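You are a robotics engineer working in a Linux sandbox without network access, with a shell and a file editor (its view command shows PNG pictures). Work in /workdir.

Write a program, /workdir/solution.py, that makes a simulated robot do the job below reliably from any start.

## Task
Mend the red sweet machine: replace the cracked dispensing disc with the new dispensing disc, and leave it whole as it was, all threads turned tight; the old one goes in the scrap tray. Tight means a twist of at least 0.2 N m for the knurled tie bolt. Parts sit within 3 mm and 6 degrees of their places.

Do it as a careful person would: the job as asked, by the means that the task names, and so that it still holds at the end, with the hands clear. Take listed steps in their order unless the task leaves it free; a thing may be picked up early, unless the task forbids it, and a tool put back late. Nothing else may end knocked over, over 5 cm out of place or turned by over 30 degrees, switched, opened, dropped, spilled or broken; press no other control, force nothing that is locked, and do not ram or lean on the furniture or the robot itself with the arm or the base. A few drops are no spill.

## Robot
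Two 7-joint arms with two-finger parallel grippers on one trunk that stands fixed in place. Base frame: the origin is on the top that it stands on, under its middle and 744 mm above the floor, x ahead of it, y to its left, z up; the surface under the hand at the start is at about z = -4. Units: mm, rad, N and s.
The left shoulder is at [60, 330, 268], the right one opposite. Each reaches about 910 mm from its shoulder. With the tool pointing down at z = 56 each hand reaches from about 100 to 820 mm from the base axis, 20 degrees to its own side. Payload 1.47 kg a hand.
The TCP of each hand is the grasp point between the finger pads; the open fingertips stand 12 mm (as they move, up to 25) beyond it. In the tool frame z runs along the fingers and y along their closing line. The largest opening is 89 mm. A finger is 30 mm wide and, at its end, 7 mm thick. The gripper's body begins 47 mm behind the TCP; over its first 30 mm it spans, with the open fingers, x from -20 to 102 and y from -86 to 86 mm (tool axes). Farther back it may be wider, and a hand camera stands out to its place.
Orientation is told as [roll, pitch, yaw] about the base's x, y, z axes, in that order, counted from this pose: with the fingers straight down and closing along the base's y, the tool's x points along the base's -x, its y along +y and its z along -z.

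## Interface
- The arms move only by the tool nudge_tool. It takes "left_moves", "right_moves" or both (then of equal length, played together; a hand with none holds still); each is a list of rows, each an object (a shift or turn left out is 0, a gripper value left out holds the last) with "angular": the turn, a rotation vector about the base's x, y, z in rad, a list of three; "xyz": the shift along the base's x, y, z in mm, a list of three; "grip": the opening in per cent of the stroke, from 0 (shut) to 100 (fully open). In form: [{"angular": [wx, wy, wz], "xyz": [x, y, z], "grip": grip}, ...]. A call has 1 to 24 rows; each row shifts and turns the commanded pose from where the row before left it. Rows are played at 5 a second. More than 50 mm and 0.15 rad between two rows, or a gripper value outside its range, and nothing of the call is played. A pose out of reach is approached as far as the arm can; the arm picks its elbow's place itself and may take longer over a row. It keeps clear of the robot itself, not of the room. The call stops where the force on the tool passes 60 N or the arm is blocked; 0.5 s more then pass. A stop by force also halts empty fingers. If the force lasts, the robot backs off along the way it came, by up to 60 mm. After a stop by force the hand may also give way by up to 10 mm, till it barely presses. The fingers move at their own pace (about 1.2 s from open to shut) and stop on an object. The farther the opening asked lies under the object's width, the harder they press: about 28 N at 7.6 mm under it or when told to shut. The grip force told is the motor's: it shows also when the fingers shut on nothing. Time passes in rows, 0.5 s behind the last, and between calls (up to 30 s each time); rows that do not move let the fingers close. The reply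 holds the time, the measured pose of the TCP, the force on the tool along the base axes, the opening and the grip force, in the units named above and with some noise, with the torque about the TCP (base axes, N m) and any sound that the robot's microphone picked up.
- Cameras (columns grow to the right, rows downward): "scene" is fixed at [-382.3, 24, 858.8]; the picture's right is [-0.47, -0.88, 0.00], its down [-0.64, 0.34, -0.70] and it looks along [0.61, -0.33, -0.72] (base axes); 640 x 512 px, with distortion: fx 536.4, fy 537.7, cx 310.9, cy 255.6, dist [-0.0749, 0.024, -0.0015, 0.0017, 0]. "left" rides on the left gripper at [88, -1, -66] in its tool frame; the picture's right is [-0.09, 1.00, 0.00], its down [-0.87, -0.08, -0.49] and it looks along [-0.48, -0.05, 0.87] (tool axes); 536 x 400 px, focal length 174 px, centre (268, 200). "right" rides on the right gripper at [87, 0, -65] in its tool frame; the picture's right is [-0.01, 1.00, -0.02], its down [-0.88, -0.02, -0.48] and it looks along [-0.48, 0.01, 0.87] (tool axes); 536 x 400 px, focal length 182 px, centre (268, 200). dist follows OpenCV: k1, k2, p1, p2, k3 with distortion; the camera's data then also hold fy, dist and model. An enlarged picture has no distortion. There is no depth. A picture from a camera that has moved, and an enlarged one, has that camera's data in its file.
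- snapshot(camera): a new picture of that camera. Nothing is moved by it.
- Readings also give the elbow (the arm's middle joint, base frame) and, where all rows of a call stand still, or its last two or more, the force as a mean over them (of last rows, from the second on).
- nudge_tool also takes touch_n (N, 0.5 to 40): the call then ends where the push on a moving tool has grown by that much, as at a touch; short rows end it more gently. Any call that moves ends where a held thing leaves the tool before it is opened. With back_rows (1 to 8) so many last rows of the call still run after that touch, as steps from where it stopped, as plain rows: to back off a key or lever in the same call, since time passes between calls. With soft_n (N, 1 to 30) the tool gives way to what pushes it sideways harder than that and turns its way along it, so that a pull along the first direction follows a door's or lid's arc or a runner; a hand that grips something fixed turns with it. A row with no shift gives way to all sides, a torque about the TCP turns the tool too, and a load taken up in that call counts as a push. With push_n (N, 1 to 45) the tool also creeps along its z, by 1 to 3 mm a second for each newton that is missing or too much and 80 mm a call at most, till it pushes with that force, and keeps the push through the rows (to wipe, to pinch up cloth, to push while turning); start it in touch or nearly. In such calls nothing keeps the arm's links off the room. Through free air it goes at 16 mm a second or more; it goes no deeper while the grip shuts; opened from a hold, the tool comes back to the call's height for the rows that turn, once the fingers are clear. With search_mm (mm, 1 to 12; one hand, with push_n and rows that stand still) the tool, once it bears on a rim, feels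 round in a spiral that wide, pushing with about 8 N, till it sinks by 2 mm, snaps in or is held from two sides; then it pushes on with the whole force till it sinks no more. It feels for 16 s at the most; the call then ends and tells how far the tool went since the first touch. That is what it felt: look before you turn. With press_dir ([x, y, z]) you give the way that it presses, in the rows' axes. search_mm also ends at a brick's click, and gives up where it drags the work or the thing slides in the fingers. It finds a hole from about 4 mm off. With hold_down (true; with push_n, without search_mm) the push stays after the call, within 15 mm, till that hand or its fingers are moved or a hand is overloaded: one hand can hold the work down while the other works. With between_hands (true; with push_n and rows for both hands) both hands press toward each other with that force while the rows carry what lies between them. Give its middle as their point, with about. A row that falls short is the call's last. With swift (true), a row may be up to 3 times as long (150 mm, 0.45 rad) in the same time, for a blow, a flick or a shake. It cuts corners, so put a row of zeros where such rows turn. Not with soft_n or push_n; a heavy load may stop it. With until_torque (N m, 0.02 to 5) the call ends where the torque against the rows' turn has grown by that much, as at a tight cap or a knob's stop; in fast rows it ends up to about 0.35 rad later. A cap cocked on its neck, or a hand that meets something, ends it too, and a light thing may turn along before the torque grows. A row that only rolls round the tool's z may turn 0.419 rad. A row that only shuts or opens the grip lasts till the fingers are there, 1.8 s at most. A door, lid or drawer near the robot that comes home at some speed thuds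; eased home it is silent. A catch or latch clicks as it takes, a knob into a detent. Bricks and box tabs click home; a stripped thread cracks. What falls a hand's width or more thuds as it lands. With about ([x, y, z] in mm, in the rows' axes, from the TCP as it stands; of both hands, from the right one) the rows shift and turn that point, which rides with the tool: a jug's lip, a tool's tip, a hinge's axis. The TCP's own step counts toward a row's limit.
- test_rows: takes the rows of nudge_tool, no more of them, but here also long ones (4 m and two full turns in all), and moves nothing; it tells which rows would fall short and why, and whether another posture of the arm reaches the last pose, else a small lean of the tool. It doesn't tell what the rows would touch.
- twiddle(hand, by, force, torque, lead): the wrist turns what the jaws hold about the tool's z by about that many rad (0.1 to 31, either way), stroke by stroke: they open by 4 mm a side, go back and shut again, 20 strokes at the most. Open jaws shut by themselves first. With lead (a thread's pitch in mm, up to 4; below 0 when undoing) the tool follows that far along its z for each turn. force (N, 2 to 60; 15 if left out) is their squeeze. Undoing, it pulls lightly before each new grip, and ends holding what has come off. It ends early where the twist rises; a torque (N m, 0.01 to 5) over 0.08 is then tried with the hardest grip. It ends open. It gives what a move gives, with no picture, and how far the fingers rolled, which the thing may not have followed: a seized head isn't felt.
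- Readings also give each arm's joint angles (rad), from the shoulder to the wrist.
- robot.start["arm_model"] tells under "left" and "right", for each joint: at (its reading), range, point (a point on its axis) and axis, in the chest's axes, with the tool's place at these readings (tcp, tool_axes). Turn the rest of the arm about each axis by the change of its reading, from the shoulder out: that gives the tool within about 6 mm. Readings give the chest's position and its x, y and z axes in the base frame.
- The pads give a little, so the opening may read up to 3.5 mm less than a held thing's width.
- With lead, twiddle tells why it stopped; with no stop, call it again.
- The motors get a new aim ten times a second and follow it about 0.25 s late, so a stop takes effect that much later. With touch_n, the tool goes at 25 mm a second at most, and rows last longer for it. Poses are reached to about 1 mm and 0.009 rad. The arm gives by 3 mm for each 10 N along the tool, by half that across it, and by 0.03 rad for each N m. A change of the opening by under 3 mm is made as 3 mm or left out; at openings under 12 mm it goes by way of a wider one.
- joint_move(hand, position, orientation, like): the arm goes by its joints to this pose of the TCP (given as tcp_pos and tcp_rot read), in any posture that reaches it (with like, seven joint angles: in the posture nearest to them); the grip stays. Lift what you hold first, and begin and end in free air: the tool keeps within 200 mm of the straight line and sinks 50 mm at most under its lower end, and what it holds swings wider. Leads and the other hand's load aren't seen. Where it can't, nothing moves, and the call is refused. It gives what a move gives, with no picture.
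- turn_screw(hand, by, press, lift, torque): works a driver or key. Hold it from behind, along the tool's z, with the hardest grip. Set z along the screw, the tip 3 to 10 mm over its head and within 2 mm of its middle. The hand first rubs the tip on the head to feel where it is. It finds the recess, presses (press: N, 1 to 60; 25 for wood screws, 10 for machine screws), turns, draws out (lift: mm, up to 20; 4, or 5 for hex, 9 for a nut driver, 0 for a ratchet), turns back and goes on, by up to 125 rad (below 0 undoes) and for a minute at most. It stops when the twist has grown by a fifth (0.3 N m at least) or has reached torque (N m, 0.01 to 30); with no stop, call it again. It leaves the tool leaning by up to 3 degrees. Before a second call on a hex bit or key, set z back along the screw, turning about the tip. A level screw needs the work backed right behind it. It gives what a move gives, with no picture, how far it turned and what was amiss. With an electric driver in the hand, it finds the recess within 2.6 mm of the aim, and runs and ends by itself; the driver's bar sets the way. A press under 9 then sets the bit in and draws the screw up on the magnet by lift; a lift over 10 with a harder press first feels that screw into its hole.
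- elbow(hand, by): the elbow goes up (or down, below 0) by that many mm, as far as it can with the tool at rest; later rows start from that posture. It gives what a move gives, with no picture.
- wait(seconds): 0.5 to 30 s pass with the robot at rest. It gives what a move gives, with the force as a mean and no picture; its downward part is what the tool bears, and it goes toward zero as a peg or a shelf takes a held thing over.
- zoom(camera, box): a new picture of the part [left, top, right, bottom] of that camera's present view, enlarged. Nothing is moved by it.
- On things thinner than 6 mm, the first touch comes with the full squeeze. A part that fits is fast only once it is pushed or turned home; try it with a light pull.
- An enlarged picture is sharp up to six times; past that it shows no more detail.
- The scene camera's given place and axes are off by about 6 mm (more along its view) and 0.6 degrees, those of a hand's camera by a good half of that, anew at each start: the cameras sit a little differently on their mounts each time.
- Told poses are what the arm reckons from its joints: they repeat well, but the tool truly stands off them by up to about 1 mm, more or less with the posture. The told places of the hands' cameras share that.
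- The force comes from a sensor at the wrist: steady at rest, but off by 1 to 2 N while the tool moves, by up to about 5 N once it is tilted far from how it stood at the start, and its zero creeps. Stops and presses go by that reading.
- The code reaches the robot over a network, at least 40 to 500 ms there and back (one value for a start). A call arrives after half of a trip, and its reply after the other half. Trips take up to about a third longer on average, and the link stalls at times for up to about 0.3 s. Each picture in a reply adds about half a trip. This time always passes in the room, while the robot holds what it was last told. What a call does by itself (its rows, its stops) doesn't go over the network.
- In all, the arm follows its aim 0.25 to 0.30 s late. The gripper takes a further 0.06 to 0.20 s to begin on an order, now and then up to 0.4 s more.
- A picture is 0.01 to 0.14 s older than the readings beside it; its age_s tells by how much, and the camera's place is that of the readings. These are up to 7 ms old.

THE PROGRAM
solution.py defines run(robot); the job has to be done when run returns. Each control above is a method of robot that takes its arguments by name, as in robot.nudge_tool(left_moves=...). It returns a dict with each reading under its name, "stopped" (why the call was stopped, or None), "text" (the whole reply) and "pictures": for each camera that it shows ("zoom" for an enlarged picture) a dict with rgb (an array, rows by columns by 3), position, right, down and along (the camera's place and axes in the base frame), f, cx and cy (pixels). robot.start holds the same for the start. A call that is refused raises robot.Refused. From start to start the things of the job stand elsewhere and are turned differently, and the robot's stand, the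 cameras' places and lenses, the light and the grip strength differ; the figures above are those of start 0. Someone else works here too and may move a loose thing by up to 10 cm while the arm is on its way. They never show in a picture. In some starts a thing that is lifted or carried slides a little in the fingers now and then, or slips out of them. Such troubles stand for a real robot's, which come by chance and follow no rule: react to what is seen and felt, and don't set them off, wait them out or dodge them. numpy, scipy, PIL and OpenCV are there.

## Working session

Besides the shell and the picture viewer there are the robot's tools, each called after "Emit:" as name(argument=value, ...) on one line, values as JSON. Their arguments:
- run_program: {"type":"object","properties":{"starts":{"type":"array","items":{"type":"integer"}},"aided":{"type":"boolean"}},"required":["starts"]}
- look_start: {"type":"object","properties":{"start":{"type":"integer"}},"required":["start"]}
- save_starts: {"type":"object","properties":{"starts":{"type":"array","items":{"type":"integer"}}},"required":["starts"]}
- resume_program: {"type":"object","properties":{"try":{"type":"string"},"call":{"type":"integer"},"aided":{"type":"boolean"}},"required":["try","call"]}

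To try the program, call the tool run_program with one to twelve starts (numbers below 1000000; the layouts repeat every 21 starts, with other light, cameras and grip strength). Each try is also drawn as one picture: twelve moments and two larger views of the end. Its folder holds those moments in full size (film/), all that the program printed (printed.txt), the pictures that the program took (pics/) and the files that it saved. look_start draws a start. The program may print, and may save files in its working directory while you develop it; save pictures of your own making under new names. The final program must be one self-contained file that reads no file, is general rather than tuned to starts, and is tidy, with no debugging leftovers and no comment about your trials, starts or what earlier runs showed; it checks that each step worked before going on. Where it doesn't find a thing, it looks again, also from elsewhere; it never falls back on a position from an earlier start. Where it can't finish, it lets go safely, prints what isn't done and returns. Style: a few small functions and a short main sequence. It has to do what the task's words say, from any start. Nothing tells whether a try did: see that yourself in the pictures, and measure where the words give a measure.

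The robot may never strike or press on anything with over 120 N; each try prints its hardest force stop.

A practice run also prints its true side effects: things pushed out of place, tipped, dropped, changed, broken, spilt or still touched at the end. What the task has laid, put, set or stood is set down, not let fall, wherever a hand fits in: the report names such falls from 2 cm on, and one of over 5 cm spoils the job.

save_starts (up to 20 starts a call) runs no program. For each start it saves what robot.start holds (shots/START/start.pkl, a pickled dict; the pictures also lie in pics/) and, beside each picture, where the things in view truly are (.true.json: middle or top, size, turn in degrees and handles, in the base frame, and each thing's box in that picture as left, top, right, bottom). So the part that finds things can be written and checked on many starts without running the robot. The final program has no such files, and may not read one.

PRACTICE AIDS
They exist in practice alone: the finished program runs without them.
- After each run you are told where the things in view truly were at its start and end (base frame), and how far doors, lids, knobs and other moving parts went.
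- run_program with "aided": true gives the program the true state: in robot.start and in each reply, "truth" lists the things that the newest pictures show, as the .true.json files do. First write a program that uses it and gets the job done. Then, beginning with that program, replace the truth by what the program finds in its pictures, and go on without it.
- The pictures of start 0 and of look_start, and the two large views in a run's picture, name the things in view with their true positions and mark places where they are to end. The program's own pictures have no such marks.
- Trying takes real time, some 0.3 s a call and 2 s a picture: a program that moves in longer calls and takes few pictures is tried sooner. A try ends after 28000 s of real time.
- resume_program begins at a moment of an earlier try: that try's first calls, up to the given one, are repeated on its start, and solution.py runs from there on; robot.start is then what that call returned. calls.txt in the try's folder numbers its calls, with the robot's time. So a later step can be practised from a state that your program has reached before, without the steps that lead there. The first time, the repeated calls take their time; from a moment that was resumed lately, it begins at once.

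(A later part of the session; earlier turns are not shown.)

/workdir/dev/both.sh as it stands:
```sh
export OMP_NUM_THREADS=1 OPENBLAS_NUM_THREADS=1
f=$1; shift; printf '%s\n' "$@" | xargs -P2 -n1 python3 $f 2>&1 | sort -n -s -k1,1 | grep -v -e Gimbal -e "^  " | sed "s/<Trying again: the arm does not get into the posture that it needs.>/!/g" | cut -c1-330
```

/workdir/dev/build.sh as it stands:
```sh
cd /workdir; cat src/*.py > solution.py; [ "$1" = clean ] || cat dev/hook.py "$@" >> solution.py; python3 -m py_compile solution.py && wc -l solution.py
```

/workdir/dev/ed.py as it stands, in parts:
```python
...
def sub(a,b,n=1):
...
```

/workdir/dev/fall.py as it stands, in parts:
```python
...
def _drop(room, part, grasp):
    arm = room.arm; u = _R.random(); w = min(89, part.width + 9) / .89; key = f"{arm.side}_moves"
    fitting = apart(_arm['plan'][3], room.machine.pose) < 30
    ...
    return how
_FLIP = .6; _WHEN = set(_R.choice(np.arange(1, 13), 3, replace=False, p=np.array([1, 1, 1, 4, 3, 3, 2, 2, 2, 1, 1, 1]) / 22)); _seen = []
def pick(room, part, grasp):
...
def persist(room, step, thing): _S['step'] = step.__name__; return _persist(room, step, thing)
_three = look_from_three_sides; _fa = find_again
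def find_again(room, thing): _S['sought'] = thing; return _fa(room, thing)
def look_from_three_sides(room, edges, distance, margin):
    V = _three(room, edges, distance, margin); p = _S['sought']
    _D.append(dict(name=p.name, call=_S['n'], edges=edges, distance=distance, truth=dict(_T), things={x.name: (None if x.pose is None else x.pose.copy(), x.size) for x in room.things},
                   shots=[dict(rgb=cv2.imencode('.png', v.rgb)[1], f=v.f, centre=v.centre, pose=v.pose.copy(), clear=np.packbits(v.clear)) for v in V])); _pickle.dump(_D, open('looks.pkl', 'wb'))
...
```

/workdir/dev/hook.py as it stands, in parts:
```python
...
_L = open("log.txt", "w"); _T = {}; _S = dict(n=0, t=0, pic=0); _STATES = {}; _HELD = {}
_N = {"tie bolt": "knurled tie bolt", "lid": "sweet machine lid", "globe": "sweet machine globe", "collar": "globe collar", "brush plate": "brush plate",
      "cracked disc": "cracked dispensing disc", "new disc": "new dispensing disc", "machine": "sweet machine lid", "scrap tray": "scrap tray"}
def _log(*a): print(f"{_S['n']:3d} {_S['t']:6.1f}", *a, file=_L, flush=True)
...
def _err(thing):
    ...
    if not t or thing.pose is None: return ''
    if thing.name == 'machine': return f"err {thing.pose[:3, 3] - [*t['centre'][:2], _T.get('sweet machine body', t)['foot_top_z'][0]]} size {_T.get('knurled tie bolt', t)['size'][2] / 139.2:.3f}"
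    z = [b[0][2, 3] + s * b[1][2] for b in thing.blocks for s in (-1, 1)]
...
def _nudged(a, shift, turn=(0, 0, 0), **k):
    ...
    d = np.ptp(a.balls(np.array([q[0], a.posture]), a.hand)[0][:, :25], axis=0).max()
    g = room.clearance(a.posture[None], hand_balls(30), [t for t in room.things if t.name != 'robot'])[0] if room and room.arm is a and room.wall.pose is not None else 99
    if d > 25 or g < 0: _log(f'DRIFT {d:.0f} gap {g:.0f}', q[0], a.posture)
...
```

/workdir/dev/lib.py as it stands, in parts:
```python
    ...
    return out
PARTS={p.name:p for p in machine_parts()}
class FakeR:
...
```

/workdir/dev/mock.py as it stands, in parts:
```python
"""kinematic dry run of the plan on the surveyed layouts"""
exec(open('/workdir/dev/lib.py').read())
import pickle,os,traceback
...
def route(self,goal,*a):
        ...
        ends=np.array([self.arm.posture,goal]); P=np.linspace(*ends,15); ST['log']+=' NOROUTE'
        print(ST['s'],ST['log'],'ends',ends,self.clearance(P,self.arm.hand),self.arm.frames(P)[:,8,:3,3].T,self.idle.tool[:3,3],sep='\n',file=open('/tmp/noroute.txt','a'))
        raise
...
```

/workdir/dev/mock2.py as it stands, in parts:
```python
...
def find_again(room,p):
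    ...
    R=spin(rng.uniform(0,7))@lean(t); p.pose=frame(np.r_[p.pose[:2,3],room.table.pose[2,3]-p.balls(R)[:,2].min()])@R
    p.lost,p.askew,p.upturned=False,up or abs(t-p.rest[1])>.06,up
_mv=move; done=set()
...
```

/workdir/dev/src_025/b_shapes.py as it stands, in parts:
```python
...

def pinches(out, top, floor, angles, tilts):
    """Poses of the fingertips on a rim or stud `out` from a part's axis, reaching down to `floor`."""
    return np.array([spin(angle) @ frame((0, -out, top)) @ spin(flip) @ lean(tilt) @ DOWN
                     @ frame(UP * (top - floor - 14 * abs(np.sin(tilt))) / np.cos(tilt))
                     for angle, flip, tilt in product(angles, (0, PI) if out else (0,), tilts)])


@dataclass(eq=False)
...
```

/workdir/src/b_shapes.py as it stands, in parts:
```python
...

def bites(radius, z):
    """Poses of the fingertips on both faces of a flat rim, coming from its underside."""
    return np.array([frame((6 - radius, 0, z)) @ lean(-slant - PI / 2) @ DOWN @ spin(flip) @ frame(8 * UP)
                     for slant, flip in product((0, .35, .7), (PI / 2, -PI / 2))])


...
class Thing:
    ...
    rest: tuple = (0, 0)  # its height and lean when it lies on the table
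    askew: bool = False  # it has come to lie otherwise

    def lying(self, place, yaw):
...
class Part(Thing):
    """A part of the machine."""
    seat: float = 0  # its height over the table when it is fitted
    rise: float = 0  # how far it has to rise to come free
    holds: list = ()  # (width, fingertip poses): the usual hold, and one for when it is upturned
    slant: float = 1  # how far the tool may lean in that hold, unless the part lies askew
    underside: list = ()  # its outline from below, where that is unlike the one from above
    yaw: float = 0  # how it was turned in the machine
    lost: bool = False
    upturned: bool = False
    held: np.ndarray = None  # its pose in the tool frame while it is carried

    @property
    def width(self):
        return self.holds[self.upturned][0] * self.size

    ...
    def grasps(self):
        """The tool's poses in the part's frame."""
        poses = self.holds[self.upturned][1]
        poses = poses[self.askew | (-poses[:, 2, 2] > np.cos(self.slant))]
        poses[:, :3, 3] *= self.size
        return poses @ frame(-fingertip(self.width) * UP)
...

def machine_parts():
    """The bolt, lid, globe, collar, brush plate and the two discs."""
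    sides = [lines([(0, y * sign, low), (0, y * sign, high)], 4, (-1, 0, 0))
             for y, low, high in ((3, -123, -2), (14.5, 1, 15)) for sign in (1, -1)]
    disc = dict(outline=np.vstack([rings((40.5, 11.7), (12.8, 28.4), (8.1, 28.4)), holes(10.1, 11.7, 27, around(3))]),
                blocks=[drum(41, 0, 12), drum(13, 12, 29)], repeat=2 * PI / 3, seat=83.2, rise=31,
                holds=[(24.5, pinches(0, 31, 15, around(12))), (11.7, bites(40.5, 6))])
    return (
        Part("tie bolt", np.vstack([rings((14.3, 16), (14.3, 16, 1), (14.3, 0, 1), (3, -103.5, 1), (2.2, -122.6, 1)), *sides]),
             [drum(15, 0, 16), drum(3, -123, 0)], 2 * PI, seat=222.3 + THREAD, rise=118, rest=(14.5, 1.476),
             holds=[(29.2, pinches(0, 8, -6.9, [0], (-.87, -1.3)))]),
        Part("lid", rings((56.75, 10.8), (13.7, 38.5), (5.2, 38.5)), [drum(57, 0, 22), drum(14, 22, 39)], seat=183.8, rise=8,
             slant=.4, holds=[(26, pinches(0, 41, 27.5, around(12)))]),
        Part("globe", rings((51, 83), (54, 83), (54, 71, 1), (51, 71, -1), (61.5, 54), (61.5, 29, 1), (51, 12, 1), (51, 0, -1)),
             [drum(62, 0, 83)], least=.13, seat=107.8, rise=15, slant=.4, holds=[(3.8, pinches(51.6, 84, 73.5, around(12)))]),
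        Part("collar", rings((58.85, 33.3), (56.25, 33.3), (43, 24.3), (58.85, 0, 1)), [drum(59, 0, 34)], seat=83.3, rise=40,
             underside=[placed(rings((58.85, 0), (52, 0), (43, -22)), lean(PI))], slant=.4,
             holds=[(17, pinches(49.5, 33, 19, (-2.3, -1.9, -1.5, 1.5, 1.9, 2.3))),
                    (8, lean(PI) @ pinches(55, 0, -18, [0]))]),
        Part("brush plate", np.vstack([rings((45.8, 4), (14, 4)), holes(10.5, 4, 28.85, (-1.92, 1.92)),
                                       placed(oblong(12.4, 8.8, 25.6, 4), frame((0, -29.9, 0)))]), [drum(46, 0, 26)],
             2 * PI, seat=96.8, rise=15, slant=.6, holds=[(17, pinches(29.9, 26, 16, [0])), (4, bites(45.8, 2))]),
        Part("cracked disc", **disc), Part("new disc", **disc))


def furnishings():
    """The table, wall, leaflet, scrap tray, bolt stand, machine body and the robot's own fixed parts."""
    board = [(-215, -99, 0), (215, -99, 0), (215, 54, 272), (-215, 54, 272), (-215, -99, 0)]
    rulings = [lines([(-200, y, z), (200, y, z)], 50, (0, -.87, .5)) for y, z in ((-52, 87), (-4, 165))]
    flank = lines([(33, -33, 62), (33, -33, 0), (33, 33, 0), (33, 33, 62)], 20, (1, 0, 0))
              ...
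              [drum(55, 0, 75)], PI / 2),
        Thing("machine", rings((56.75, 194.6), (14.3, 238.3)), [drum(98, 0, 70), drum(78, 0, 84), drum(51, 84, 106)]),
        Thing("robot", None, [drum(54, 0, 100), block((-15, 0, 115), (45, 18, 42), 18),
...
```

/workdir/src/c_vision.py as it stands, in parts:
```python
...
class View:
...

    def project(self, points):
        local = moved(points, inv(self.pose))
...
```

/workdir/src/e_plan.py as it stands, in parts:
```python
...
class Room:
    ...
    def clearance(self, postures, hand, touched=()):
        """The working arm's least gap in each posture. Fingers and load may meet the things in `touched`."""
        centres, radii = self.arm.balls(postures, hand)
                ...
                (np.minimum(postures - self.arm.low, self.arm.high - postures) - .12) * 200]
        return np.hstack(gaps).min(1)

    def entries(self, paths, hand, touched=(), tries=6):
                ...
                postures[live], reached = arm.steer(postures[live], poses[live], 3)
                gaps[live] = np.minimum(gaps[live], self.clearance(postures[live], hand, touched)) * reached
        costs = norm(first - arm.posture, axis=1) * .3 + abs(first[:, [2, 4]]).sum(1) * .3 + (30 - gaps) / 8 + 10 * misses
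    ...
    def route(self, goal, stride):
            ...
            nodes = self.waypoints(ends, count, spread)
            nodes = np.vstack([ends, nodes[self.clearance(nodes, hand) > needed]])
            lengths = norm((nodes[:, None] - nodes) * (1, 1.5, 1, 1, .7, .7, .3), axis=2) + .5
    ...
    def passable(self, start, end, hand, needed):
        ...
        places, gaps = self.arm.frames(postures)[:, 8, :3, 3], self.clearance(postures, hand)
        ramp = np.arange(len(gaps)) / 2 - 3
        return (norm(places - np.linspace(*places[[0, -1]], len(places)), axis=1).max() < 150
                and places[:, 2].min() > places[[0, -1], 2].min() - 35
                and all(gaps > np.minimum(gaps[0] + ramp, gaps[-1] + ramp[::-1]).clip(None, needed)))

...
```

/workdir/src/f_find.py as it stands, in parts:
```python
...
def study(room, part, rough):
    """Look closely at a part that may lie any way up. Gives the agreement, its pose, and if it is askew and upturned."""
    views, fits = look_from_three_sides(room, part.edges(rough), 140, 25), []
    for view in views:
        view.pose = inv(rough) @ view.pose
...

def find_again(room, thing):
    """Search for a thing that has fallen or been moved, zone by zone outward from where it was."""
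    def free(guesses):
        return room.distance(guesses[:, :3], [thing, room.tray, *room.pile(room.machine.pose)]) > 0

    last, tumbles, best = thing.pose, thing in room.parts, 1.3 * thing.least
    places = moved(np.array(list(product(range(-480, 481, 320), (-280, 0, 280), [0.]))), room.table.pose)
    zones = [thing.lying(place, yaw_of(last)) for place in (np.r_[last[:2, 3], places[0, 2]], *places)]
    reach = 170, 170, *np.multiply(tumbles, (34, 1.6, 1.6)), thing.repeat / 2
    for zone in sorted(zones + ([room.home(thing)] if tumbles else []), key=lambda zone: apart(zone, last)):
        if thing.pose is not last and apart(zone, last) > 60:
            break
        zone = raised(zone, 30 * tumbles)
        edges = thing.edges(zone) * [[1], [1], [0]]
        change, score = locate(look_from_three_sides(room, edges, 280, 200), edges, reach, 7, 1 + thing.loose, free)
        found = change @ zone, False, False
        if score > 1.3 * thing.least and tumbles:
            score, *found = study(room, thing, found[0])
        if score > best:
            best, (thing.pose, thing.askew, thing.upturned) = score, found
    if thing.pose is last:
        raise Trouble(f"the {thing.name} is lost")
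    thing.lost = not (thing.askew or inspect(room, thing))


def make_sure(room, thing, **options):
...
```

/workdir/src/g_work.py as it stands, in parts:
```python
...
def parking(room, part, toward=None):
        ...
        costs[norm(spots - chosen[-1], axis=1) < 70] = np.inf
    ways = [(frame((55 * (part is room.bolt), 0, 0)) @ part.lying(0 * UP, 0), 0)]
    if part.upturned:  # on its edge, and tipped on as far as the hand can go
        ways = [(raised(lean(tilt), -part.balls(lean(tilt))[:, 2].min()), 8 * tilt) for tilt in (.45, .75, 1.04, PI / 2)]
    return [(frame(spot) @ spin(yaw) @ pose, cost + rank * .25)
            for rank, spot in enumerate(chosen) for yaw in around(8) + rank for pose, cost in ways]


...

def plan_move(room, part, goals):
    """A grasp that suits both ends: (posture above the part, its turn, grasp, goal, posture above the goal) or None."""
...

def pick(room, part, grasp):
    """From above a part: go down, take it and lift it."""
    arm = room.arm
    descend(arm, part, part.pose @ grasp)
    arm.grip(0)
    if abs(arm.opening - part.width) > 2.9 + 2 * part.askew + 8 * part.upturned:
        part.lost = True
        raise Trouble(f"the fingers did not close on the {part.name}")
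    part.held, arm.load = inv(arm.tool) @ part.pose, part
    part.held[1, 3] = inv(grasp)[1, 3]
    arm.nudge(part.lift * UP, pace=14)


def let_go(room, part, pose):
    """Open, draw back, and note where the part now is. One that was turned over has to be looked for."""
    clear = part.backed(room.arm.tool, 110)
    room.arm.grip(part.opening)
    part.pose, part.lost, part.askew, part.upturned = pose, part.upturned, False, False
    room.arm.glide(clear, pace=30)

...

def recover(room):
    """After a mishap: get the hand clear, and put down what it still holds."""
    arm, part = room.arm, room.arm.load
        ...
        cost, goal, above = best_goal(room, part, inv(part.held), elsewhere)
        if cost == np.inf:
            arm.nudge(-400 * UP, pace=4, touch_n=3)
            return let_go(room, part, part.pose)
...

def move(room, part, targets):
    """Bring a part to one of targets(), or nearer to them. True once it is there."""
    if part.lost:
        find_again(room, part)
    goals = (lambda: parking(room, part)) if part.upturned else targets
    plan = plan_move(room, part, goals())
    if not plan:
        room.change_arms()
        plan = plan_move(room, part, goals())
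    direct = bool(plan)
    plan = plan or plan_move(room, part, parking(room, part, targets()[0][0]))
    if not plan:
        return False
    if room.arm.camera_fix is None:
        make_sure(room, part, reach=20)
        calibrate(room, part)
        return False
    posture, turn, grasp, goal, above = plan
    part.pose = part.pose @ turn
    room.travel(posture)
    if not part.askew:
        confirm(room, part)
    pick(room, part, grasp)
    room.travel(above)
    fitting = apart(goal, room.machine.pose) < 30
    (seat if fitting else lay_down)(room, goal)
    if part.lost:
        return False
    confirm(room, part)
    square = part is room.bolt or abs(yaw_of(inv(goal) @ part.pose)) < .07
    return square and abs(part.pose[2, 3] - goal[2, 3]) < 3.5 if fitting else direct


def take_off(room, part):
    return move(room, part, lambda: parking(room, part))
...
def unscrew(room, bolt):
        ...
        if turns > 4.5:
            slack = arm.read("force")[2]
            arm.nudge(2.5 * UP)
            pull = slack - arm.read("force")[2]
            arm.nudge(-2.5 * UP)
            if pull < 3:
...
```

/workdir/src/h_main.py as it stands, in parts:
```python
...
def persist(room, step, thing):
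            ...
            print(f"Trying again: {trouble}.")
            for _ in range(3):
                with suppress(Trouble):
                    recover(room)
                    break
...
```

View /tmp/m.png

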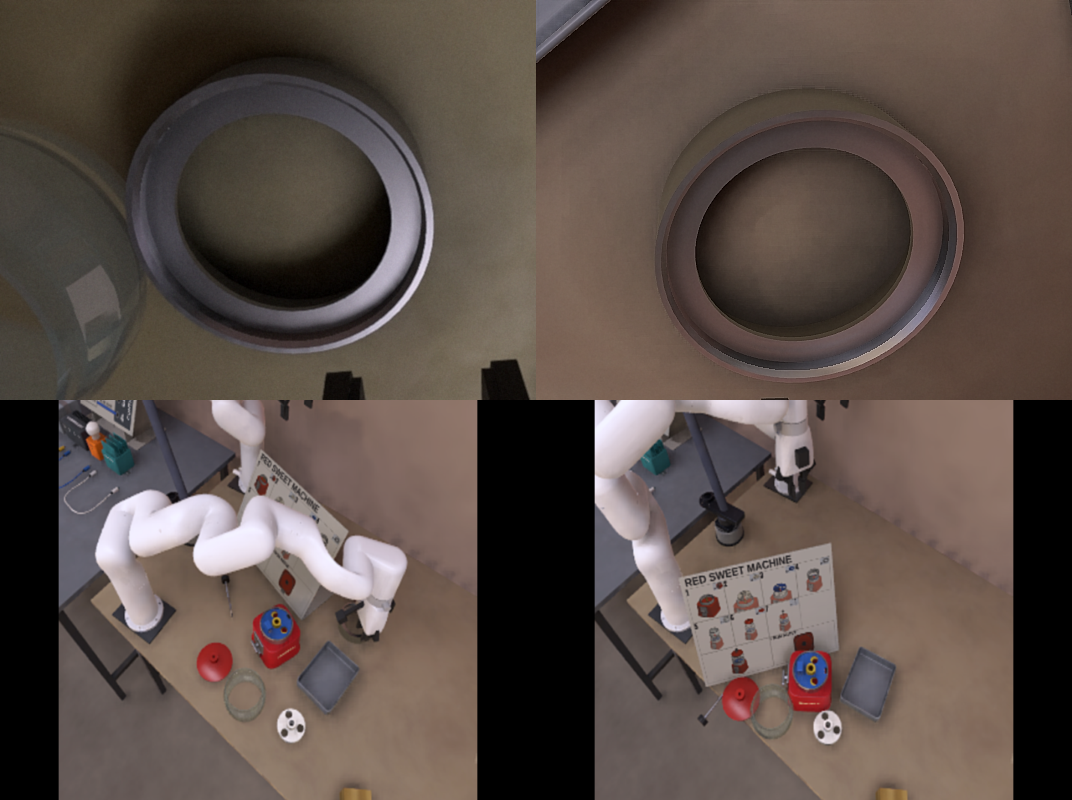

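```bash
cd /workdir && cat >> dev/lib.py <<'E'
def looks(pat):
    for d in sorted(glob.glob(f'/workdir/runs/{pat}/looks.pkl')):
        for k,L in enumerate(pickle.load(open(d,'rb'))): L['id']=d.split('/')[-2].replace('_start','/')+f'#{k}'; yield L
def lv(s):
    v=View(dict(rgb=cv2.imdecode(s['rgb'],1),f=s['f'],cx=s['centre'][0],cy=s['centre'][1],position=s['pose'][:3,3],right=s['pose'][:3,0],down=s['pose'][:3,1],along=s['pose'][:3,2]))
    v.clear=np.unpackbits(s['clear'])[:v.clear.size].reshape(v.clear.shape)>0; v.strength*=v.clear; return v
def lroom(L):
    room=Room(FakeR(util.start(0)))
    for t in room.things: t.pose,t.size=L['things'][t.name]
    return room,[t for t in room.things if t.name==L['name']][0]
NAMES={"tie bolt":"knurled tie bolt","lid":"sweet machine lid","globe":"sweet machine globe","collar":"globe collar","brush plate":"brush plate","cracked disc":"cracked dispensing disc","new disc":"new dispensing disc"}
def mid(p,pose):
    z=[b[0][2,3]+s*b[1][2] for b in p.blocks for s in(-1,1)]; return moved(np.array([0,0,(min(z)+max(z))/2*p.size]),pose)
E
cat > /tmp/t.py <<'E'
exec(open('/workdir/dev/lib.py').read())
ims=[]
for L in looks('028_start10[237]'):
    if 'rough' not in L: continue
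    print(L['id'],L['name'],L['call'],end=' | ')
    if L['id'] not in sys.argv: continue
    room,p=lroom(L); look_from_three_sides=lambda *a:[lv(s) for s in L['shots']]
    r=study(room,p,L['rough']); print(r[0],r[1][:3,3]); ims+=[overlay(lv(s),[p.edges(r[1])]) for s in L['shots']]
if ims: sheet(ims,3,scale=.7)
print(L['truth']['sweet machine body'])
E
python3 /tmp/t.py
```

```text
028/102#1 tie bolt 114 | 028/102#10 collar 237 | 028/103#3 lid 176 | 028/103#5 lid 190 | 028/103#7 lid 202 | 028/103#9 lid 217 | 028/103#11 collar 271 | 028/103#13 collar 291 | 028/103#15 collar 404 | 028/103#21 collar 453 | 028/103#24 collar 469 | 028/103#31 collar 541 | 028/103#36 collar 582 | 028/103#39 collar 595 | 028/107#1 globe 133 | 028/107#4 globe 161 | 028/107#7 globe 189 | 028/107#10 globe 216 | 028/107#13 globe 245 | 028/107#16 globe 273 | 028/107#19 globe 303 | 028/107#22 globe 328 | 028/107#25 globe 355 | 028/107#28 globe 387 | 028/107#31 globe 415 | {'name': 'sweet machine body', 'centre': [420.0, -193.0, 55.0], 'size': [137.0, 155.0, 117.0], 'yaw': 167.0, 'tilt': 0, 'foot_top_z': [-3.0, 114.0]}
```

```bash
cd /workdir && python3 /tmp/t.py '028/102#10' '028/103#15' '028/103#24' '028/107#1' | tr '|' '\n' | grep '\['
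```

```text
 0.5210499366124471 [-39.64 133.85  51.37]
 0.4071389039357503 [ 153.52 -238.03   24.7 ]
 0.5213863849639893 [-180.22 -489.42   43.01]
 0.19804619935071355 [ 416.77 -202.56   36.06]
 {'name': 'sweet machine body', 'centre': [420.0, -193.0, 55.0], 'size': [137.0, 155.0, 117.0], 'yaw': 167.0, 'tilt': 0, 'foot_top_z': [-3.0, 114.0]}
```

View /tmp/m.png

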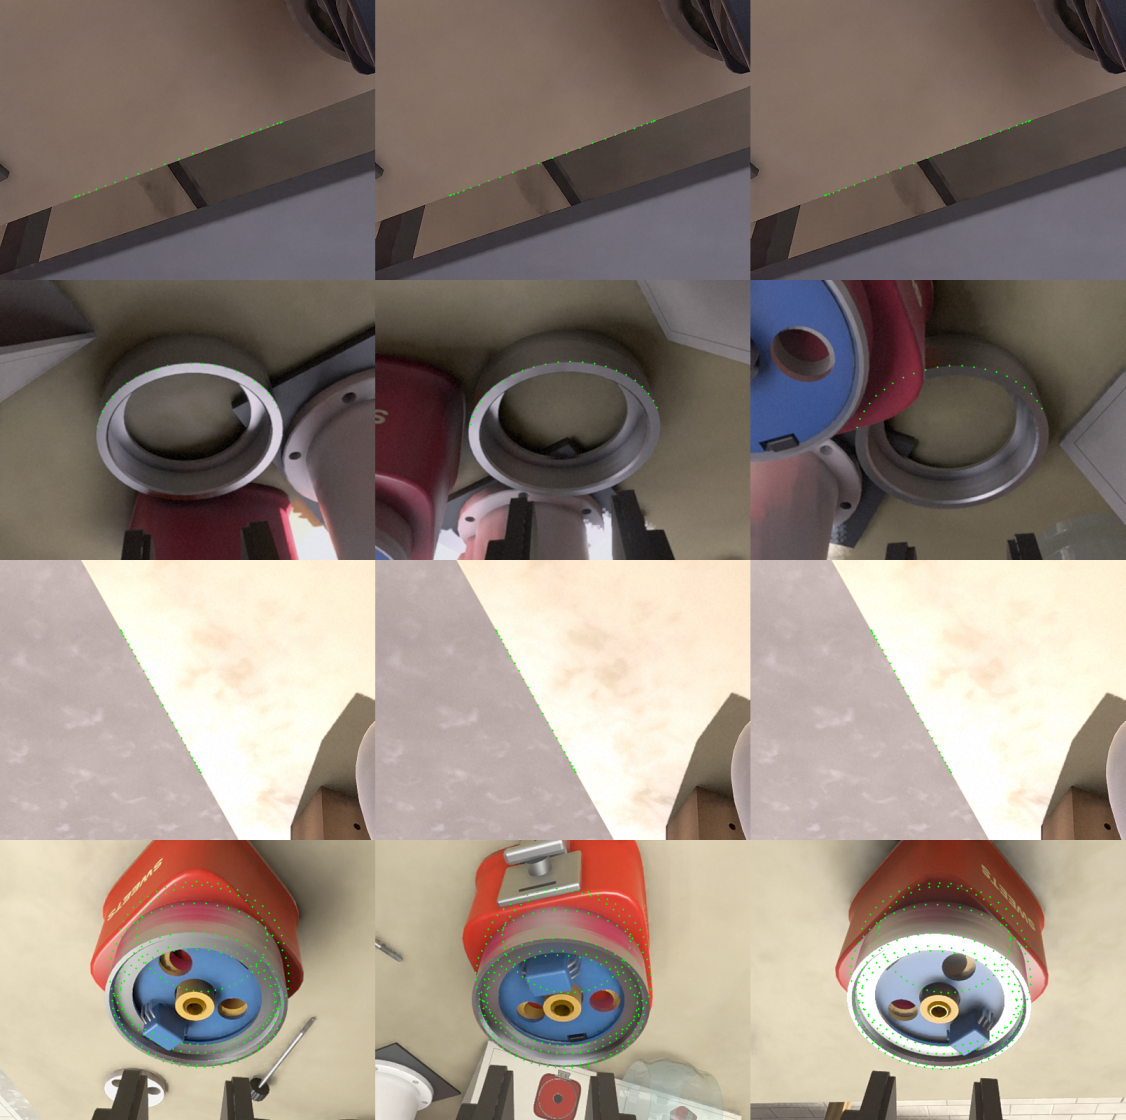

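```bash
cd /workdir && python3 - <<'E'
import sys; sys.path.insert(0,'dev')
from ed import *
# ---- route check
sub('''"""The working arm's least gap in each posture. Fingers''','''"""The working arm's gaps to things and to its limits in each posture. Fingers''')
sub("return np.hstack(gaps).min(1)","return np.hstack(gaps)")
sub("self.clearance(postures[live], hand, touched))","self.clearance(postures[live], hand, touched).min(1))")
sub("self.clearance(nodes, hand) > needed","self.clearance(nodes, hand).min(1) > needed")
sub('''        ramp = np.arange(len(gaps)) / 2 - 3
''','''        ramp = np.arange(len(gaps))[:, None] / 2 - 3
        first, last = (np.maximum(gap.min(), np.minimum(gap, 3)) for gap in gaps[[0, -1]])
''')
sub("all(gaps > np.minimum(gaps[0] + ramp, gaps[-1] + ramp[::-1]).clip(None, needed))","np.all(gaps > np.minimum(first + ramp, last + ramp[::-1]).clip(None, needed))")
# ---- pull test, lift guard
sub("arm.nudge(2.5 * UP)","arm.nudge(5 * UP)")
sub("arm.nudge(-2.5 * UP)","arm.glide(level)")
sub('''slack = arm.read("force")[2]''','''level, slack = arm.tool, arm.read("force")[2]''')
# ---- holds
func('pinches','''
def pinches(out, top, floor, angles, tilts):
    """Poses of the fingertips on a rim or stud `out` from a part's axis, reaching down to `floor`."""
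    return np.array([spin(angle) @ frame((0, -out, top)) @ spin(flip) @ lean(tilt) @ DOWN
                     @ frame(UP * (top - floor - 14 * abs(np.sin(tilt))) / abs(np.cos(tilt)))
                     for angle, flip, tilt in product(angles, (0, PI) if out else (0,), tilts)])
''')
func('bites','''
def bites(radius, z):
    """Poses of the fingertips on both faces of a flat rim, slanting in from its underside."""
    return frame((6 - radius, 0, z)) @ lean(-.7 - PI / 2) @ DOWN @ frame(8 * UP) @ np.array([spin(PI / 2), spin(-PI / 2)])
''')
sub('''    holds: list = ()  # (width, fingertip poses): the usual hold, and one for when it is upturned
    slant: float = 1  # how far the tool may lean in that hold, unless the part lies askew
''','''    holds: list = ()  # (width, fingertip poses): first the usual hold, then those for when it lies askew
''')
sub('''    lost: bool = False
    upturned: bool = False
''','''    lost: bool = False
    upturned: bool = False
    hold: int = 0  # which of the holds is in use
''')
sub("self.holds[self.upturned][0]","self.holds[self.hold][0]")
sub('''        poses = self.holds[self.upturned][1]
        poses = poses[self.askew | (-poses[:, 2, 2] > np.cos(self.slant))]
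''','''        poses = self.holds[self.hold][1].copy()
''')
func('machine_parts','''
def machine_parts():
    """The bolt, lid, globe, collar, brush plate and the two discs."""
    tilts = (0, -.3, .3, -.55, .55, .75, -.75)
    sides = [lines([(0, y * sign, low), (0, y * sign, high)], 4, (-1, 0, 0))
             for y, low, high in ((3, -123, -2), (14.5, 1, 15)) for sign in (1, -1)]
    brush = frame((0, -29.9, 0))
    disc = dict(outline=np.vstack([rings((40.5, 11.7), (12.8, 28.4), (8.1, 28.4)), holes(10.1, 11.7, 27, around(3))]),
                blocks=[drum(41, 0, 12), drum(13, 12, 29)], repeat=2 * PI / 3, seat=83.2, rise=31,
                holds=[(24.5, pinches(0, 31, 15, around(12), tilts[:6])), (11.7, bites(40.5, 6))])
    return (
        Part("tie bolt", np.vstack([rings((14.3, 16), (14.3, 16, 1), (14.3, 0, 1), (3, -103.5, 1), (2.2, -122.6, 1)), *sides]),
             [drum(15, 0, 16), drum(3, -123, 0)], 2 * PI, seat=222.3 + THREAD, rise=118, rest=(14.5, 1.476),
             holds=[(29.2, pinches(0, 8, -6.9, [0], some)) for some in ([-.87], (-1.3, -1.85, -2.3))]),
        Part("lid", rings((56.75, 10.8), (13.7, 38.5), (5.2, 38.5)), [drum(57, 0, 22), drum(14, 22, 39)], seat=183.8, rise=8,
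             holds=[(26, pinches(0, 41, 27.5, around(12), some)) for some in (tilts[:3], tilts[3:5])]),
        Part("globe", rings((51, 83), (54, 83), (54, 71, 1), (51, 71, -1), (61.5, 54), (61.5, 29, 1), (51, 12, 1), (51, 0, -1)),
             [drum(62, 0, 83)], least=.13, seat=107.8, rise=15,
             holds=[(3.8, pinches(51.6, 84, 73.5, around(12), tilts[:3])), (3.8, pinches(51.6, 84, 72, [0], tilts[3:]))]),
        Part("collar", rings((58.85, 33.3), (56.25, 33.3), (43, 24.3), (58.85, 0, 1)), [drum(59, 0, 34)], seat=83.3, rise=40,
             underside=[placed(rings((58.85, 0), (52, 0), (43, -22)), lean(PI))],
             holds=[(17, pinches(49.5, 33, 19, (-2.3, -1.9, -1.5, 1.5, 1.9, 2.3), tilts[:3])),
                    (17, pinches(49.5, 33, 15, [0], tilts[3:])), (8, lean(PI) @ pinches(55, 0, -18, [0], (-1, -.75, .75, 1)))]),
        Part("brush plate", np.vstack([rings((45.8, 4), (14, 4)), holes(10.5, 4, 28.85, (-1.92, 1.92)),
                                       placed(oblong(12.4, 8.8, 25.6, 4), brush)]), [drum(46, 0, 26)], 2 * PI, seat=96.8, rise=15,
             holds=[(17, pinches(29.9, 26, 16, [0], tilts[:5])),
                    (24.8, brush @ pinches(0, 26, 14, (-PI / 2, PI / 2), tilts)), (4, bites(45.8, 2))]),
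        Part("cracked disc", **disc), Part("new disc", **disc))
''')
sub("drum(98, 0, 70)","drum(93, 0, 70)")
sub('''        ways = [(raised(lean(tilt), -part.balls(lean(tilt))[:, 2].min()), 8 * tilt) for tilt in (.45, .75, 1.04, PI / 2)]
    return [(frame(spot) @ spin(yaw) @ pose, cost + rank * .25)
            for rank, spot in enumerate(chosen) for yaw in around(8) + rank for pose, cost in ways]
''','''        pose = lean(1.15 if part is room.collar else PI / 2)
        pose = raised(pose, -part.balls(pose)[:, 2].min())
    return [(frame(spot) @ spin(yaw) @ pose, rank * .25) for rank, spot in enumerate(chosen) for yaw in around(8) + rank]
''')
sub('''    ways = [(frame((55 * (part is room.bolt), 0, 0)) @ part.lying(0 * UP, 0), 0)]
    if part.upturned:  # on its edge, and tipped on as far as the hand can go
''','''    pose = frame((55 * (part is room.bolt), 0, 0)) @ part.lying(0 * UP, 0)
    if part.upturned:  # on its edge, so that it sinks onto its underside as the fingers leave
''')
func('plan_move','''
def pickups(room, part):
    """The ways to take hold of a part, handiest first: (cost, posture above it, its turn, hold, grasp)."""
    any_side = part.upturned or part.askew and not part.repeat or part is room.bolt and room.fitted(part)
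    turns = np.array([spin(angle) for angle in around(18 if any_side else 1)])
    side, found = part.askew * rng.normal(UP, (.5, .5, 0)) / 6, []
    for part.hold in range(len(part.holds) if part.askew else 1):
        for grasp in part.grasps:
            poses = part.pose @ turns @ grasp
            postures, costs = room.entries(descents(part, poses)[:, ::-1], hand_balls(part.opening), room.pile(part.pose), 24)
            costs += 4 * np.arctan2(norm(grasp[:2, 2]), abs(grasp[2, 2])) - poses[:, :3, 3] @ side
            found += [(*way, part.hold, grasp) for way in zip(costs, postures, turns) if way[0] < np.inf]
    return sorted(found, key=lambda way: way[0])


def plan_move(room, part, goals):
    """A grasp that suits both ends: (posture above the part, its turn, hold, grasp, goal, posture above the goal) or None."""
    plans = []
    for cost, posture, turn, part.hold, grasp in pickups(room, part)[:150]:
        more, goal, above = best_goal(room, part, grasp, goals)
        if more < np.inf:
            plans.append((cost + more, posture, turn, part.hold, grasp, goal, above))
        if len(plans) * len(goals) > 150:
            break
    return min(plans, key=lambda plan: plan[0])[1:] if plans else None
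''')
func('pick','''
def pick(room, part, grasp):
    """From above a part: go down, take it and lift it."""
    arm = room.arm
    descend(arm, part, part.pose @ grasp)
    slack = arm.read("force")[2]
    arm.grip(0)
    if abs(arm.opening - part.width) > 2.9 + 2 * part.askew + 12 * part.upturned:
        part.lost = True
        raise Trouble(f"the fingers did not close on the {part.name}")
    part.held, arm.load, start = inv(arm.tool) @ part.pose, part, arm.tool
    part.held[1, 3] = inv(grasp)[1, 3]
    arm.nudge(10 * UP)
    if slack - arm.read("force")[2] > 12:
        arm.glide(start, pace=4)
        let_go(room, part, part.pose)
        raise Trouble(f"the {part.name} is caught")
    arm.glide(raised(start, part.lift), pace=14)
''')
sub("part.pose, part.lost, part.askew, part.upturned = pose, part.upturned, False, False","part.pose, part.lost, part.askew, part.upturned, part.hold = pose, part.upturned, False, False, 0")
func('move','''
def move(room, part, targets):
    """Bring a part to one of targets(), or else to a better place on the table. True once it is there."""
    if part.lost:
        find_again(room, part)
    goals = (lambda: parking(room, part)) if part.askew else targets
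    plan = plan_move(room, part, goals())
    if not plan:
        room.change_arms()
        plan = plan_move(room, part, goals())
    direct = bool(plan) and not part.askew
    plan = plan or plan_move(room, part, parking(room, part, targets()[0][0]))
    if not plan:
        part.lost, part.askew = part.askew, True
        return False
    if room.arm.camera_fix is None and not part.askew:
        make_sure(room, part, reach=20)
        calibrate(room, part)
        return False
    posture, turn, part.hold, grasp, goal, above = plan
    part.pose = part.pose @ turn
    room.travel(posture)
    if not part.askew:
        confirm(room, part)
    pick(room, part, grasp)
    room.travel(above)
    fitting = apart(goal, room.machine.pose) < 30
    (seat if fitting else lay_down)(room, goal)
    if part.lost:
        return False
    confirm(room, part)
    square = part is room.bolt or abs(yaw_of(inv(goal) @ part.pose)) < .07
    return square and abs(part.pose[2, 3] - goal[2, 3]) < 3.5 if fitting else direct
''')
# ---- searching
sub('''    def project(self, points):''','''    def erase(self, edges):
        """Take no notice of what shows along these edges."""
        pixels, _, seen = self.trace(edges)
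        for pixel, point in zip(pixels[seen], edges[seen, 0]):
            cv2.circle(self.strength, tuple(pixel.astype(int)), round(4 * self.f / norm(point - self.pose[:3, 3])), 0, -1)

    def project(self, points):''')
func('look_from_three_sides','''
def look_from_three_sides(room, thing, pose, distance, margin):
    """Views of a place where a thing may be, without the edges of the parts that are accounted for."""
    edges, views = thing.edges(pose), []
    if apart(pose, room.arm.shoulder) > max(650, apart(pose, room.idle.shoulder)):
        room.change_arms()
    paths = vantages(edges[:, 0].mean(0), (distance, 1.3 * distance), (-.45, -.2, .1)) @ lean(distance / 800)
    for side in around(3) + rng.uniform(0, 2 * PI):
        room.visit(paths, extra=np.resize(np.add.outer((0, 1, 2), -4 * np.cos(around(12) - side)), len(paths)))
        views.append(room.arm.look(edges, margin))
        for part in set(room.parts) - {thing}:
            views[-1].erase(part.edges())
    return views
''')
sub("look_from_three_sides(room, part.edges(rough), 140, 25), []\n","""look_from_three_sides(room, part, rough, 140, 25), []
    if max(apart(view.pose, views[0].pose) for view in views) < 50:
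        return 0, rough, False, False
""")
func('find_again','''
def find_again(room, thing):
    """Search for a thing that has fallen or been moved, zone by zone outward from where it was."""
    def free(guesses):
        return room.distance(guesses[:, :3], [thing, room.tray, *room.pile(room.machine.pose)]) > 0

    last, tumbles, best = thing.pose, thing in room.parts, 1.3 * thing.least
    places = moved(np.array(list(product(range(-480, 481, 320), (-280, 0, 280), [0.]))), room.table.pose)
    zones = [thing.lying(place, yaw_of(last)) for place in (np.r_[last[:2, 3], places[0, 2]], *places)]
    reach = 170, 170, *np.multiply(tumbles, (34, 1.6, 1.6)), thing.repeat / 2
    for zone in sorted(zones + ([room.home(thing)] if tumbles else []), key=lambda zone: apart(zone, last)):
        zone = raised(zone, 30 * tumbles)
        views = look_from_three_sides(room, thing, zone, 280, 200)
        change, score = locate(views, thing.edges(zone) * [[1], [1], [0]], reach, 7, 1 + thing.loose, free)
        found = change @ zone, False, False
        if score > 1.3 * thing.least and tumbles:
            score, *found = study(room, thing, found[0])
        if score > best:
            best, (thing.pose, thing.askew, thing.upturned) = score, found
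        if best > 1.7 * thing.least:
            break
    if thing.pose is last:
        raise Trouble(f"the {thing.name} is lost")
    thing.lost = not (thing.askew or inspect(room, thing))
''')
E
cat > dev/rescore.py <<'E'
exec(open('/workdir/dev/lib.py').read()); cv2.setNumThreads(1)
for L in looks(sys.argv[1]):
    if 'rough' not in L: continue
    room,p=lroom(L)
    def look_from_three_sides(*a):
        V=[lv(s) for s in L['shots']]
        for v in V:
            for q in set(room.parts)-{p}: v.erase(q.edges())
        return V
    r=study(room,p,L['rough']); t=L['truth'][NAMES[p.name]]; e=norm(mid(p,r[1])-t['centre'])
    print(p.name.split()[-1],'TRUE' if e<8 else 'false','%.2f'%r[0],L['id'][4:],round(np.degrees(np.arccos(min(1,r[1][2,2])))),t['tilt'] if e<8 else '')
E
bash dev/both.sh dev/rescore.py '028_start10[0-4]' '028_start1[01][125-9]' | sort -u | awk '{k=$1" "$2; a[k]=a[k]" "$3"("$4","$5")"} END{for(k in a) print k":"a[k]}' | sort
```

```text
bolt TRUE: 0.38(102#1,85) 0.38(104#1,85) 0.40(105#1,85) 0.41(108#7,85)
bolt false: 0.00(106#13,81) 0.20(106#10,85) 0.23(108#4,112)
collar TRUE: 0.35(111#14,41) 0.35(111#2,40) 0.38(101#2,49) 0.38(103#11,0) 0.38(103#13,0) 0.38(111#11,41) 0.38(112#2,19) 0.39(100#1,0) 0.39(111#5,40) 0.39(111#8,41)
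collar false: 0.00(102#10,37) 0.00(103#24,65) 0.00(103#39,69) 0.25(103#21,178) 0.26(103#36,179) 0.41(103#15,179) 0.41(103#31,180)
disc TRUE: 0.55(111#18,0) 0.56(100#4,0) 0.59(105#3,0)
disc false: 0.17(109#3,119) 0.18(111#16,117) 0.23(100#6,134) 0.28(109#7,103) 0.30(100#8,103)
globe false: 0.09(107#16,16) 0.09(107#4,15) 0.10(107#13,16) 0.10(107#19,16) 0.10(107#22,16) 0.10(107#25,15) 0.10(107#28,17) 0.10(107#31,25) 0.10(107#7,10) 0.11(107#1,17) 0.11(107#10,17)
lid TRUE: 0.57(103#9,0)
lid false: 0.05(103#3,16) 0.24(103#5,71) 0.25(103#7,68)
plate TRUE: 0.41(111#22,11) 0.46(108#2,12) 0.51(112#12,163) 0.53(112#4,163) 0.58(101#4,0) 0.59(101#4,0) 0.62(109#1,0)
plate false: 0.15(112#8,97) 0.20(101#6,179) 0.21(112#6,137) 0.24(111#20,115) 0.28(112#14,136) 0.39(112#10,127) 0.39(112#16,92)
```

```bash
cd /workdir && python3 - <<'E'
import sys; sys.path.insert(0,'dev')
from ed import *
func('erase','''
    def erase(self, edges):
        """Take no notice of what shows along these edges."""
        pixels, ways, seen = self.trace(edges)
        dashes = np.stack([pixels - 4 * ways, pixels + 4 * ways], 1)[seen].astype(np.int32)
        cv2.polylines(self.strength, dashes, False, 0, 1 + int(4 * self.f / norm(edges[0, 0] - self.pose[:3, 3])))
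''')
sub('''    askew: bool = False  # it has come to lie otherwise
''','''    tumble: float = 0  # how far it may lean from that after a fall, on either face
    askew: bool = False  # it has come to lie so, or is hard to get at
''')
sub('''    seat: float = 0  #''','''    tumble: float = .9
    seat: float = 0  #''')
sub("rest=(14.5, 1.476),","rest=(14.5, 1.476), tumble=1.6,")
sub("least=.13, seat=107.8, rise=15,","least=.13, seat=107.8, rise=15, tumble=1.6,")
sub("(43, -22)), lean(PI))],","(43, -22)), lean(PI))], tumble=1.6,")
sub("last, tumbles, best = thing.pose, thing in room.parts, 1.3 * thing.least","last, above, best = thing.pose, 32 * bool(thing.tumble), 1.3 * thing.least")
sub("*np.multiply(tumbles, (34, 1.6, 1.6)),","1.1 * above, thing.tumble, thing.tumble,")
sub("if tumbles else []","if thing.tumble else []")
sub("raised(zone, 30 * tumbles)","raised(zone, above)")
sub("and tumbles:","and thing.tumble:")
E
cat > dev/upset.py <<'E'

_WHEN = set()
def _upset(room, part, tilt):
    global parking
    keep = parking; P = lean(tilt); P = raised(P, -part.balls(P)[:, 2].min())
    def parking(room, part, toward=None):
        return [(frame(g[:3, 3]) @ spin(y) @ P @ spin(r), c + 9 * _R.random()) for g, c in keep(room, part)[:48:8] for y in around(8) for r in around(4)]
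    part.askew = True; holds = part.holds; part.holds = [(w, p[abs(p[:, 2, 2]) < .8][:4]) for w, p in holds]
    try: move(room, part, lambda: keep(room, part))
    except Trouble as t: _log('upset:', t)
    finally: parking = keep; part.holds = holds
    if room.arm.load: let_go(room, part, room.arm.tool @ part.held)
    _log('DROP', part.name, 'upset'); part.lost = True; part.pose = part.lying(np.r_[part.pose[:2, 3], room.table.pose[2, 3]], 0); recover(room)
_mv = move
def move(*a):
    _arm['n'] += 1
    if _arm['n'] > 5: return False
    return _mv(*a)
def _run(robot):
    room = Room(robot)
    for s in (look_for, room.machine), (size_up, room.machine), (unscrew, room.bolt): persist(room, *s)
    for part, tilt in (room.new, 2.), (room.bolt, 0), (room.lid, 0), (room.globe, PI / 2), (room.collar, 2.), (room.plate, 2.):
        _arm['n'] = 0
        if part is room.collar: persist(room, note_turn_of, room.plate)
        if tilt: _upset(room, part, tilt)
        _arm['n'] = 0; _log('PRINT', part.name, 'OK' if persist(room, take_off, part) else 'FAILED')
E
sed -i "s/p.lost,p.askew,p.upturned=False,up or abs(t-p.rest\[1\])>.06,up/p.lost,p.askew,p.upturned=False,up or abs(t-p.rest[1])>.06,up\n    if p is room.globe and (inv(p.pose) @ raised(room.arm.shoulder, 500))[2, 3] < 0: p.pose=p.pose@frame(83*UP)@lean(PI)/" dev/mock2.py
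bash dev/both.sh dev/rescore.py '028_start10[0-4]' '028_start1[01][125-9]' | sort -u | awk '{k=$1" "$2; a[k]=a[k]" "$3} END{for(k in a) print k":"a[k]}' | sort | grep 'collar\|globe\|plate'; timeout 400 bash dev/both.sh dev/mock2.py 43 44 46 48
```

```text
collar TRUE: 0.37 0.37 0.39 0.39 0.39 0.39 0.40 0.41 0.41 0.42
collar false: 0.00 0.00 0.00 0.24 0.26 0.41 0.41
globe false: 0.10 0.10 0.11 0.11 0.11 0.11 0.12 0.12 0.12 0.12 0.12
plate TRUE: 0.49 0.51 0.51 0.53 0.58 0.62
plate false: 0.16 0.21 0.22 0.22 0.25 0.29 0.37 0.38
43  [149] cal L:cra17 [180] L:new0(89,49) L:new17 [150] R:bru0(89,49) R:bru17 [53] R:col17 R:col0 [15] R:glo0 R:glo0 [30] R:lid0 R:lid0 [105] R:tie-74 R:tie-50 knob-5.6 cpu 79
44  [180] R:cra0(89,49) R:cra-17 [149] R:new0(89,49) R:new0 [162] R:bru0(89,49) R:bru0 [180] L:col43(65,18) NOROUTE ! L:col-43 cal L:col0 [90] L:glo-17 L:glo0 [20] L:lid17 L:lid17 [70] L:tie-50 L:tie-50 cal <Trying again: the knob was out of reach.> knob-5.6 cpu 88
46  [180] NOROUTE ! NOROUTE ! R:cra0 NOROUTE ! NOROUTE NOROUTE NOROUTE NOROUTE NOROUTE ! !LIMIT R:cra-17 [149] R:new0(89,49) R:new-17 [162] R:bru0(89,49) R:bru0 [180] R:col43(65,18) L:col-32 cal L:col0 [90] L:glo-43 L:glo0 [20] L:lid17 L:lid0 [70] L:tie-74 R:tie-74 L:tie-50 knob-5.6 cpu 213
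48  [180] L:cra0(89,49) L:cra17 [149] L:new0(89,49) L:new0 [162] L:bru0(89,49) L:bru0 [180] R:col-43 NOROUTE L:col-17 [90] L:glo-17 L:glo0 [20] L:lid0 L:lid0 [70] L:tie-50 L:tie-50 knob-5.6 cpu 136
```

```bash
cd /workdir && python3 - <<'E'
import sys; sys.path.insert(0,'dev')
from ed import *
sub('''def recover(room):
    """After a mishap: get the hand clear, and put down what it still holds."""''','''def recover(room, here):
    """After a mishap: get the hand clear, and put down what it still holds, at a free place or just `here`."""''')
sub("if cost == np.inf:\n            arm.nudge(-400","if here or cost == np.inf:\n            arm.nudge(-400")
sub('''            for _ in range(3):
                with suppress(Trouble):
                    recover(room)''','''            for here in False, False, True:
                with suppress(Trouble):
                    recover(room, here)''')
E
sed -i 's/recover(room)/recover(room, False)/' dev/upset.py; sed -i "s/if t.name != 'robot'\])\[0\] if/if t.name != 'robot']).min() if/" dev/hook.py; sed -i 's/self.clearance(P,self.arm.hand),/self.clearance(P,self.arm.hand).min(1),/' dev/mock.py
python3 - <<'E'
s=open('/workdir/dev/fall.py').read()
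s=s.replace("def look_from_three_sides(room, edges, distance, margin):\n    V = _three(room, edges, distance, margin); p = _S['sought']","def look_from_three_sides(room, p, pose, distance, margin):\n    V = _three(room, p, pose, distance, margin)").replace("edges=edges,","pose=pose,").replace("; _fa = find_again\ndef find_again(room, thing): _S['sought'] = thing; return _fa(room, thing)","").replace("part.width + 9","part.width + 20").replace("_FLIP = .6","_FLIP = 0")
open('/workdir/dev/fall.py','w').write(s)
E
bash dev/build.sh dev/fall.py dev/upset.py; timeout 400 bash dev/both.sh dev/mock.py 50 61
```

```text
1456 solution.py
50  cal knob5.6 R:tie-50 R:lid0 R:glo0 R:col0 R:bru-17 R:cra-17 R:new-17 R:bru-17 R:col0 R:glo0 R:lid0 R:tie-50 knob-5.6 | jumps 68 rad 88 cpu 66
61  cal knob3.0 R:tie-50 R:lid17 R:glo0 R:col17 R:bru-17 R:cra32 R:new32 R:bru-32 R:col17 R:glo0 R:lid17 R:tie-50 knob-3.0 | jumps 68 rad 78 cpu 48
```

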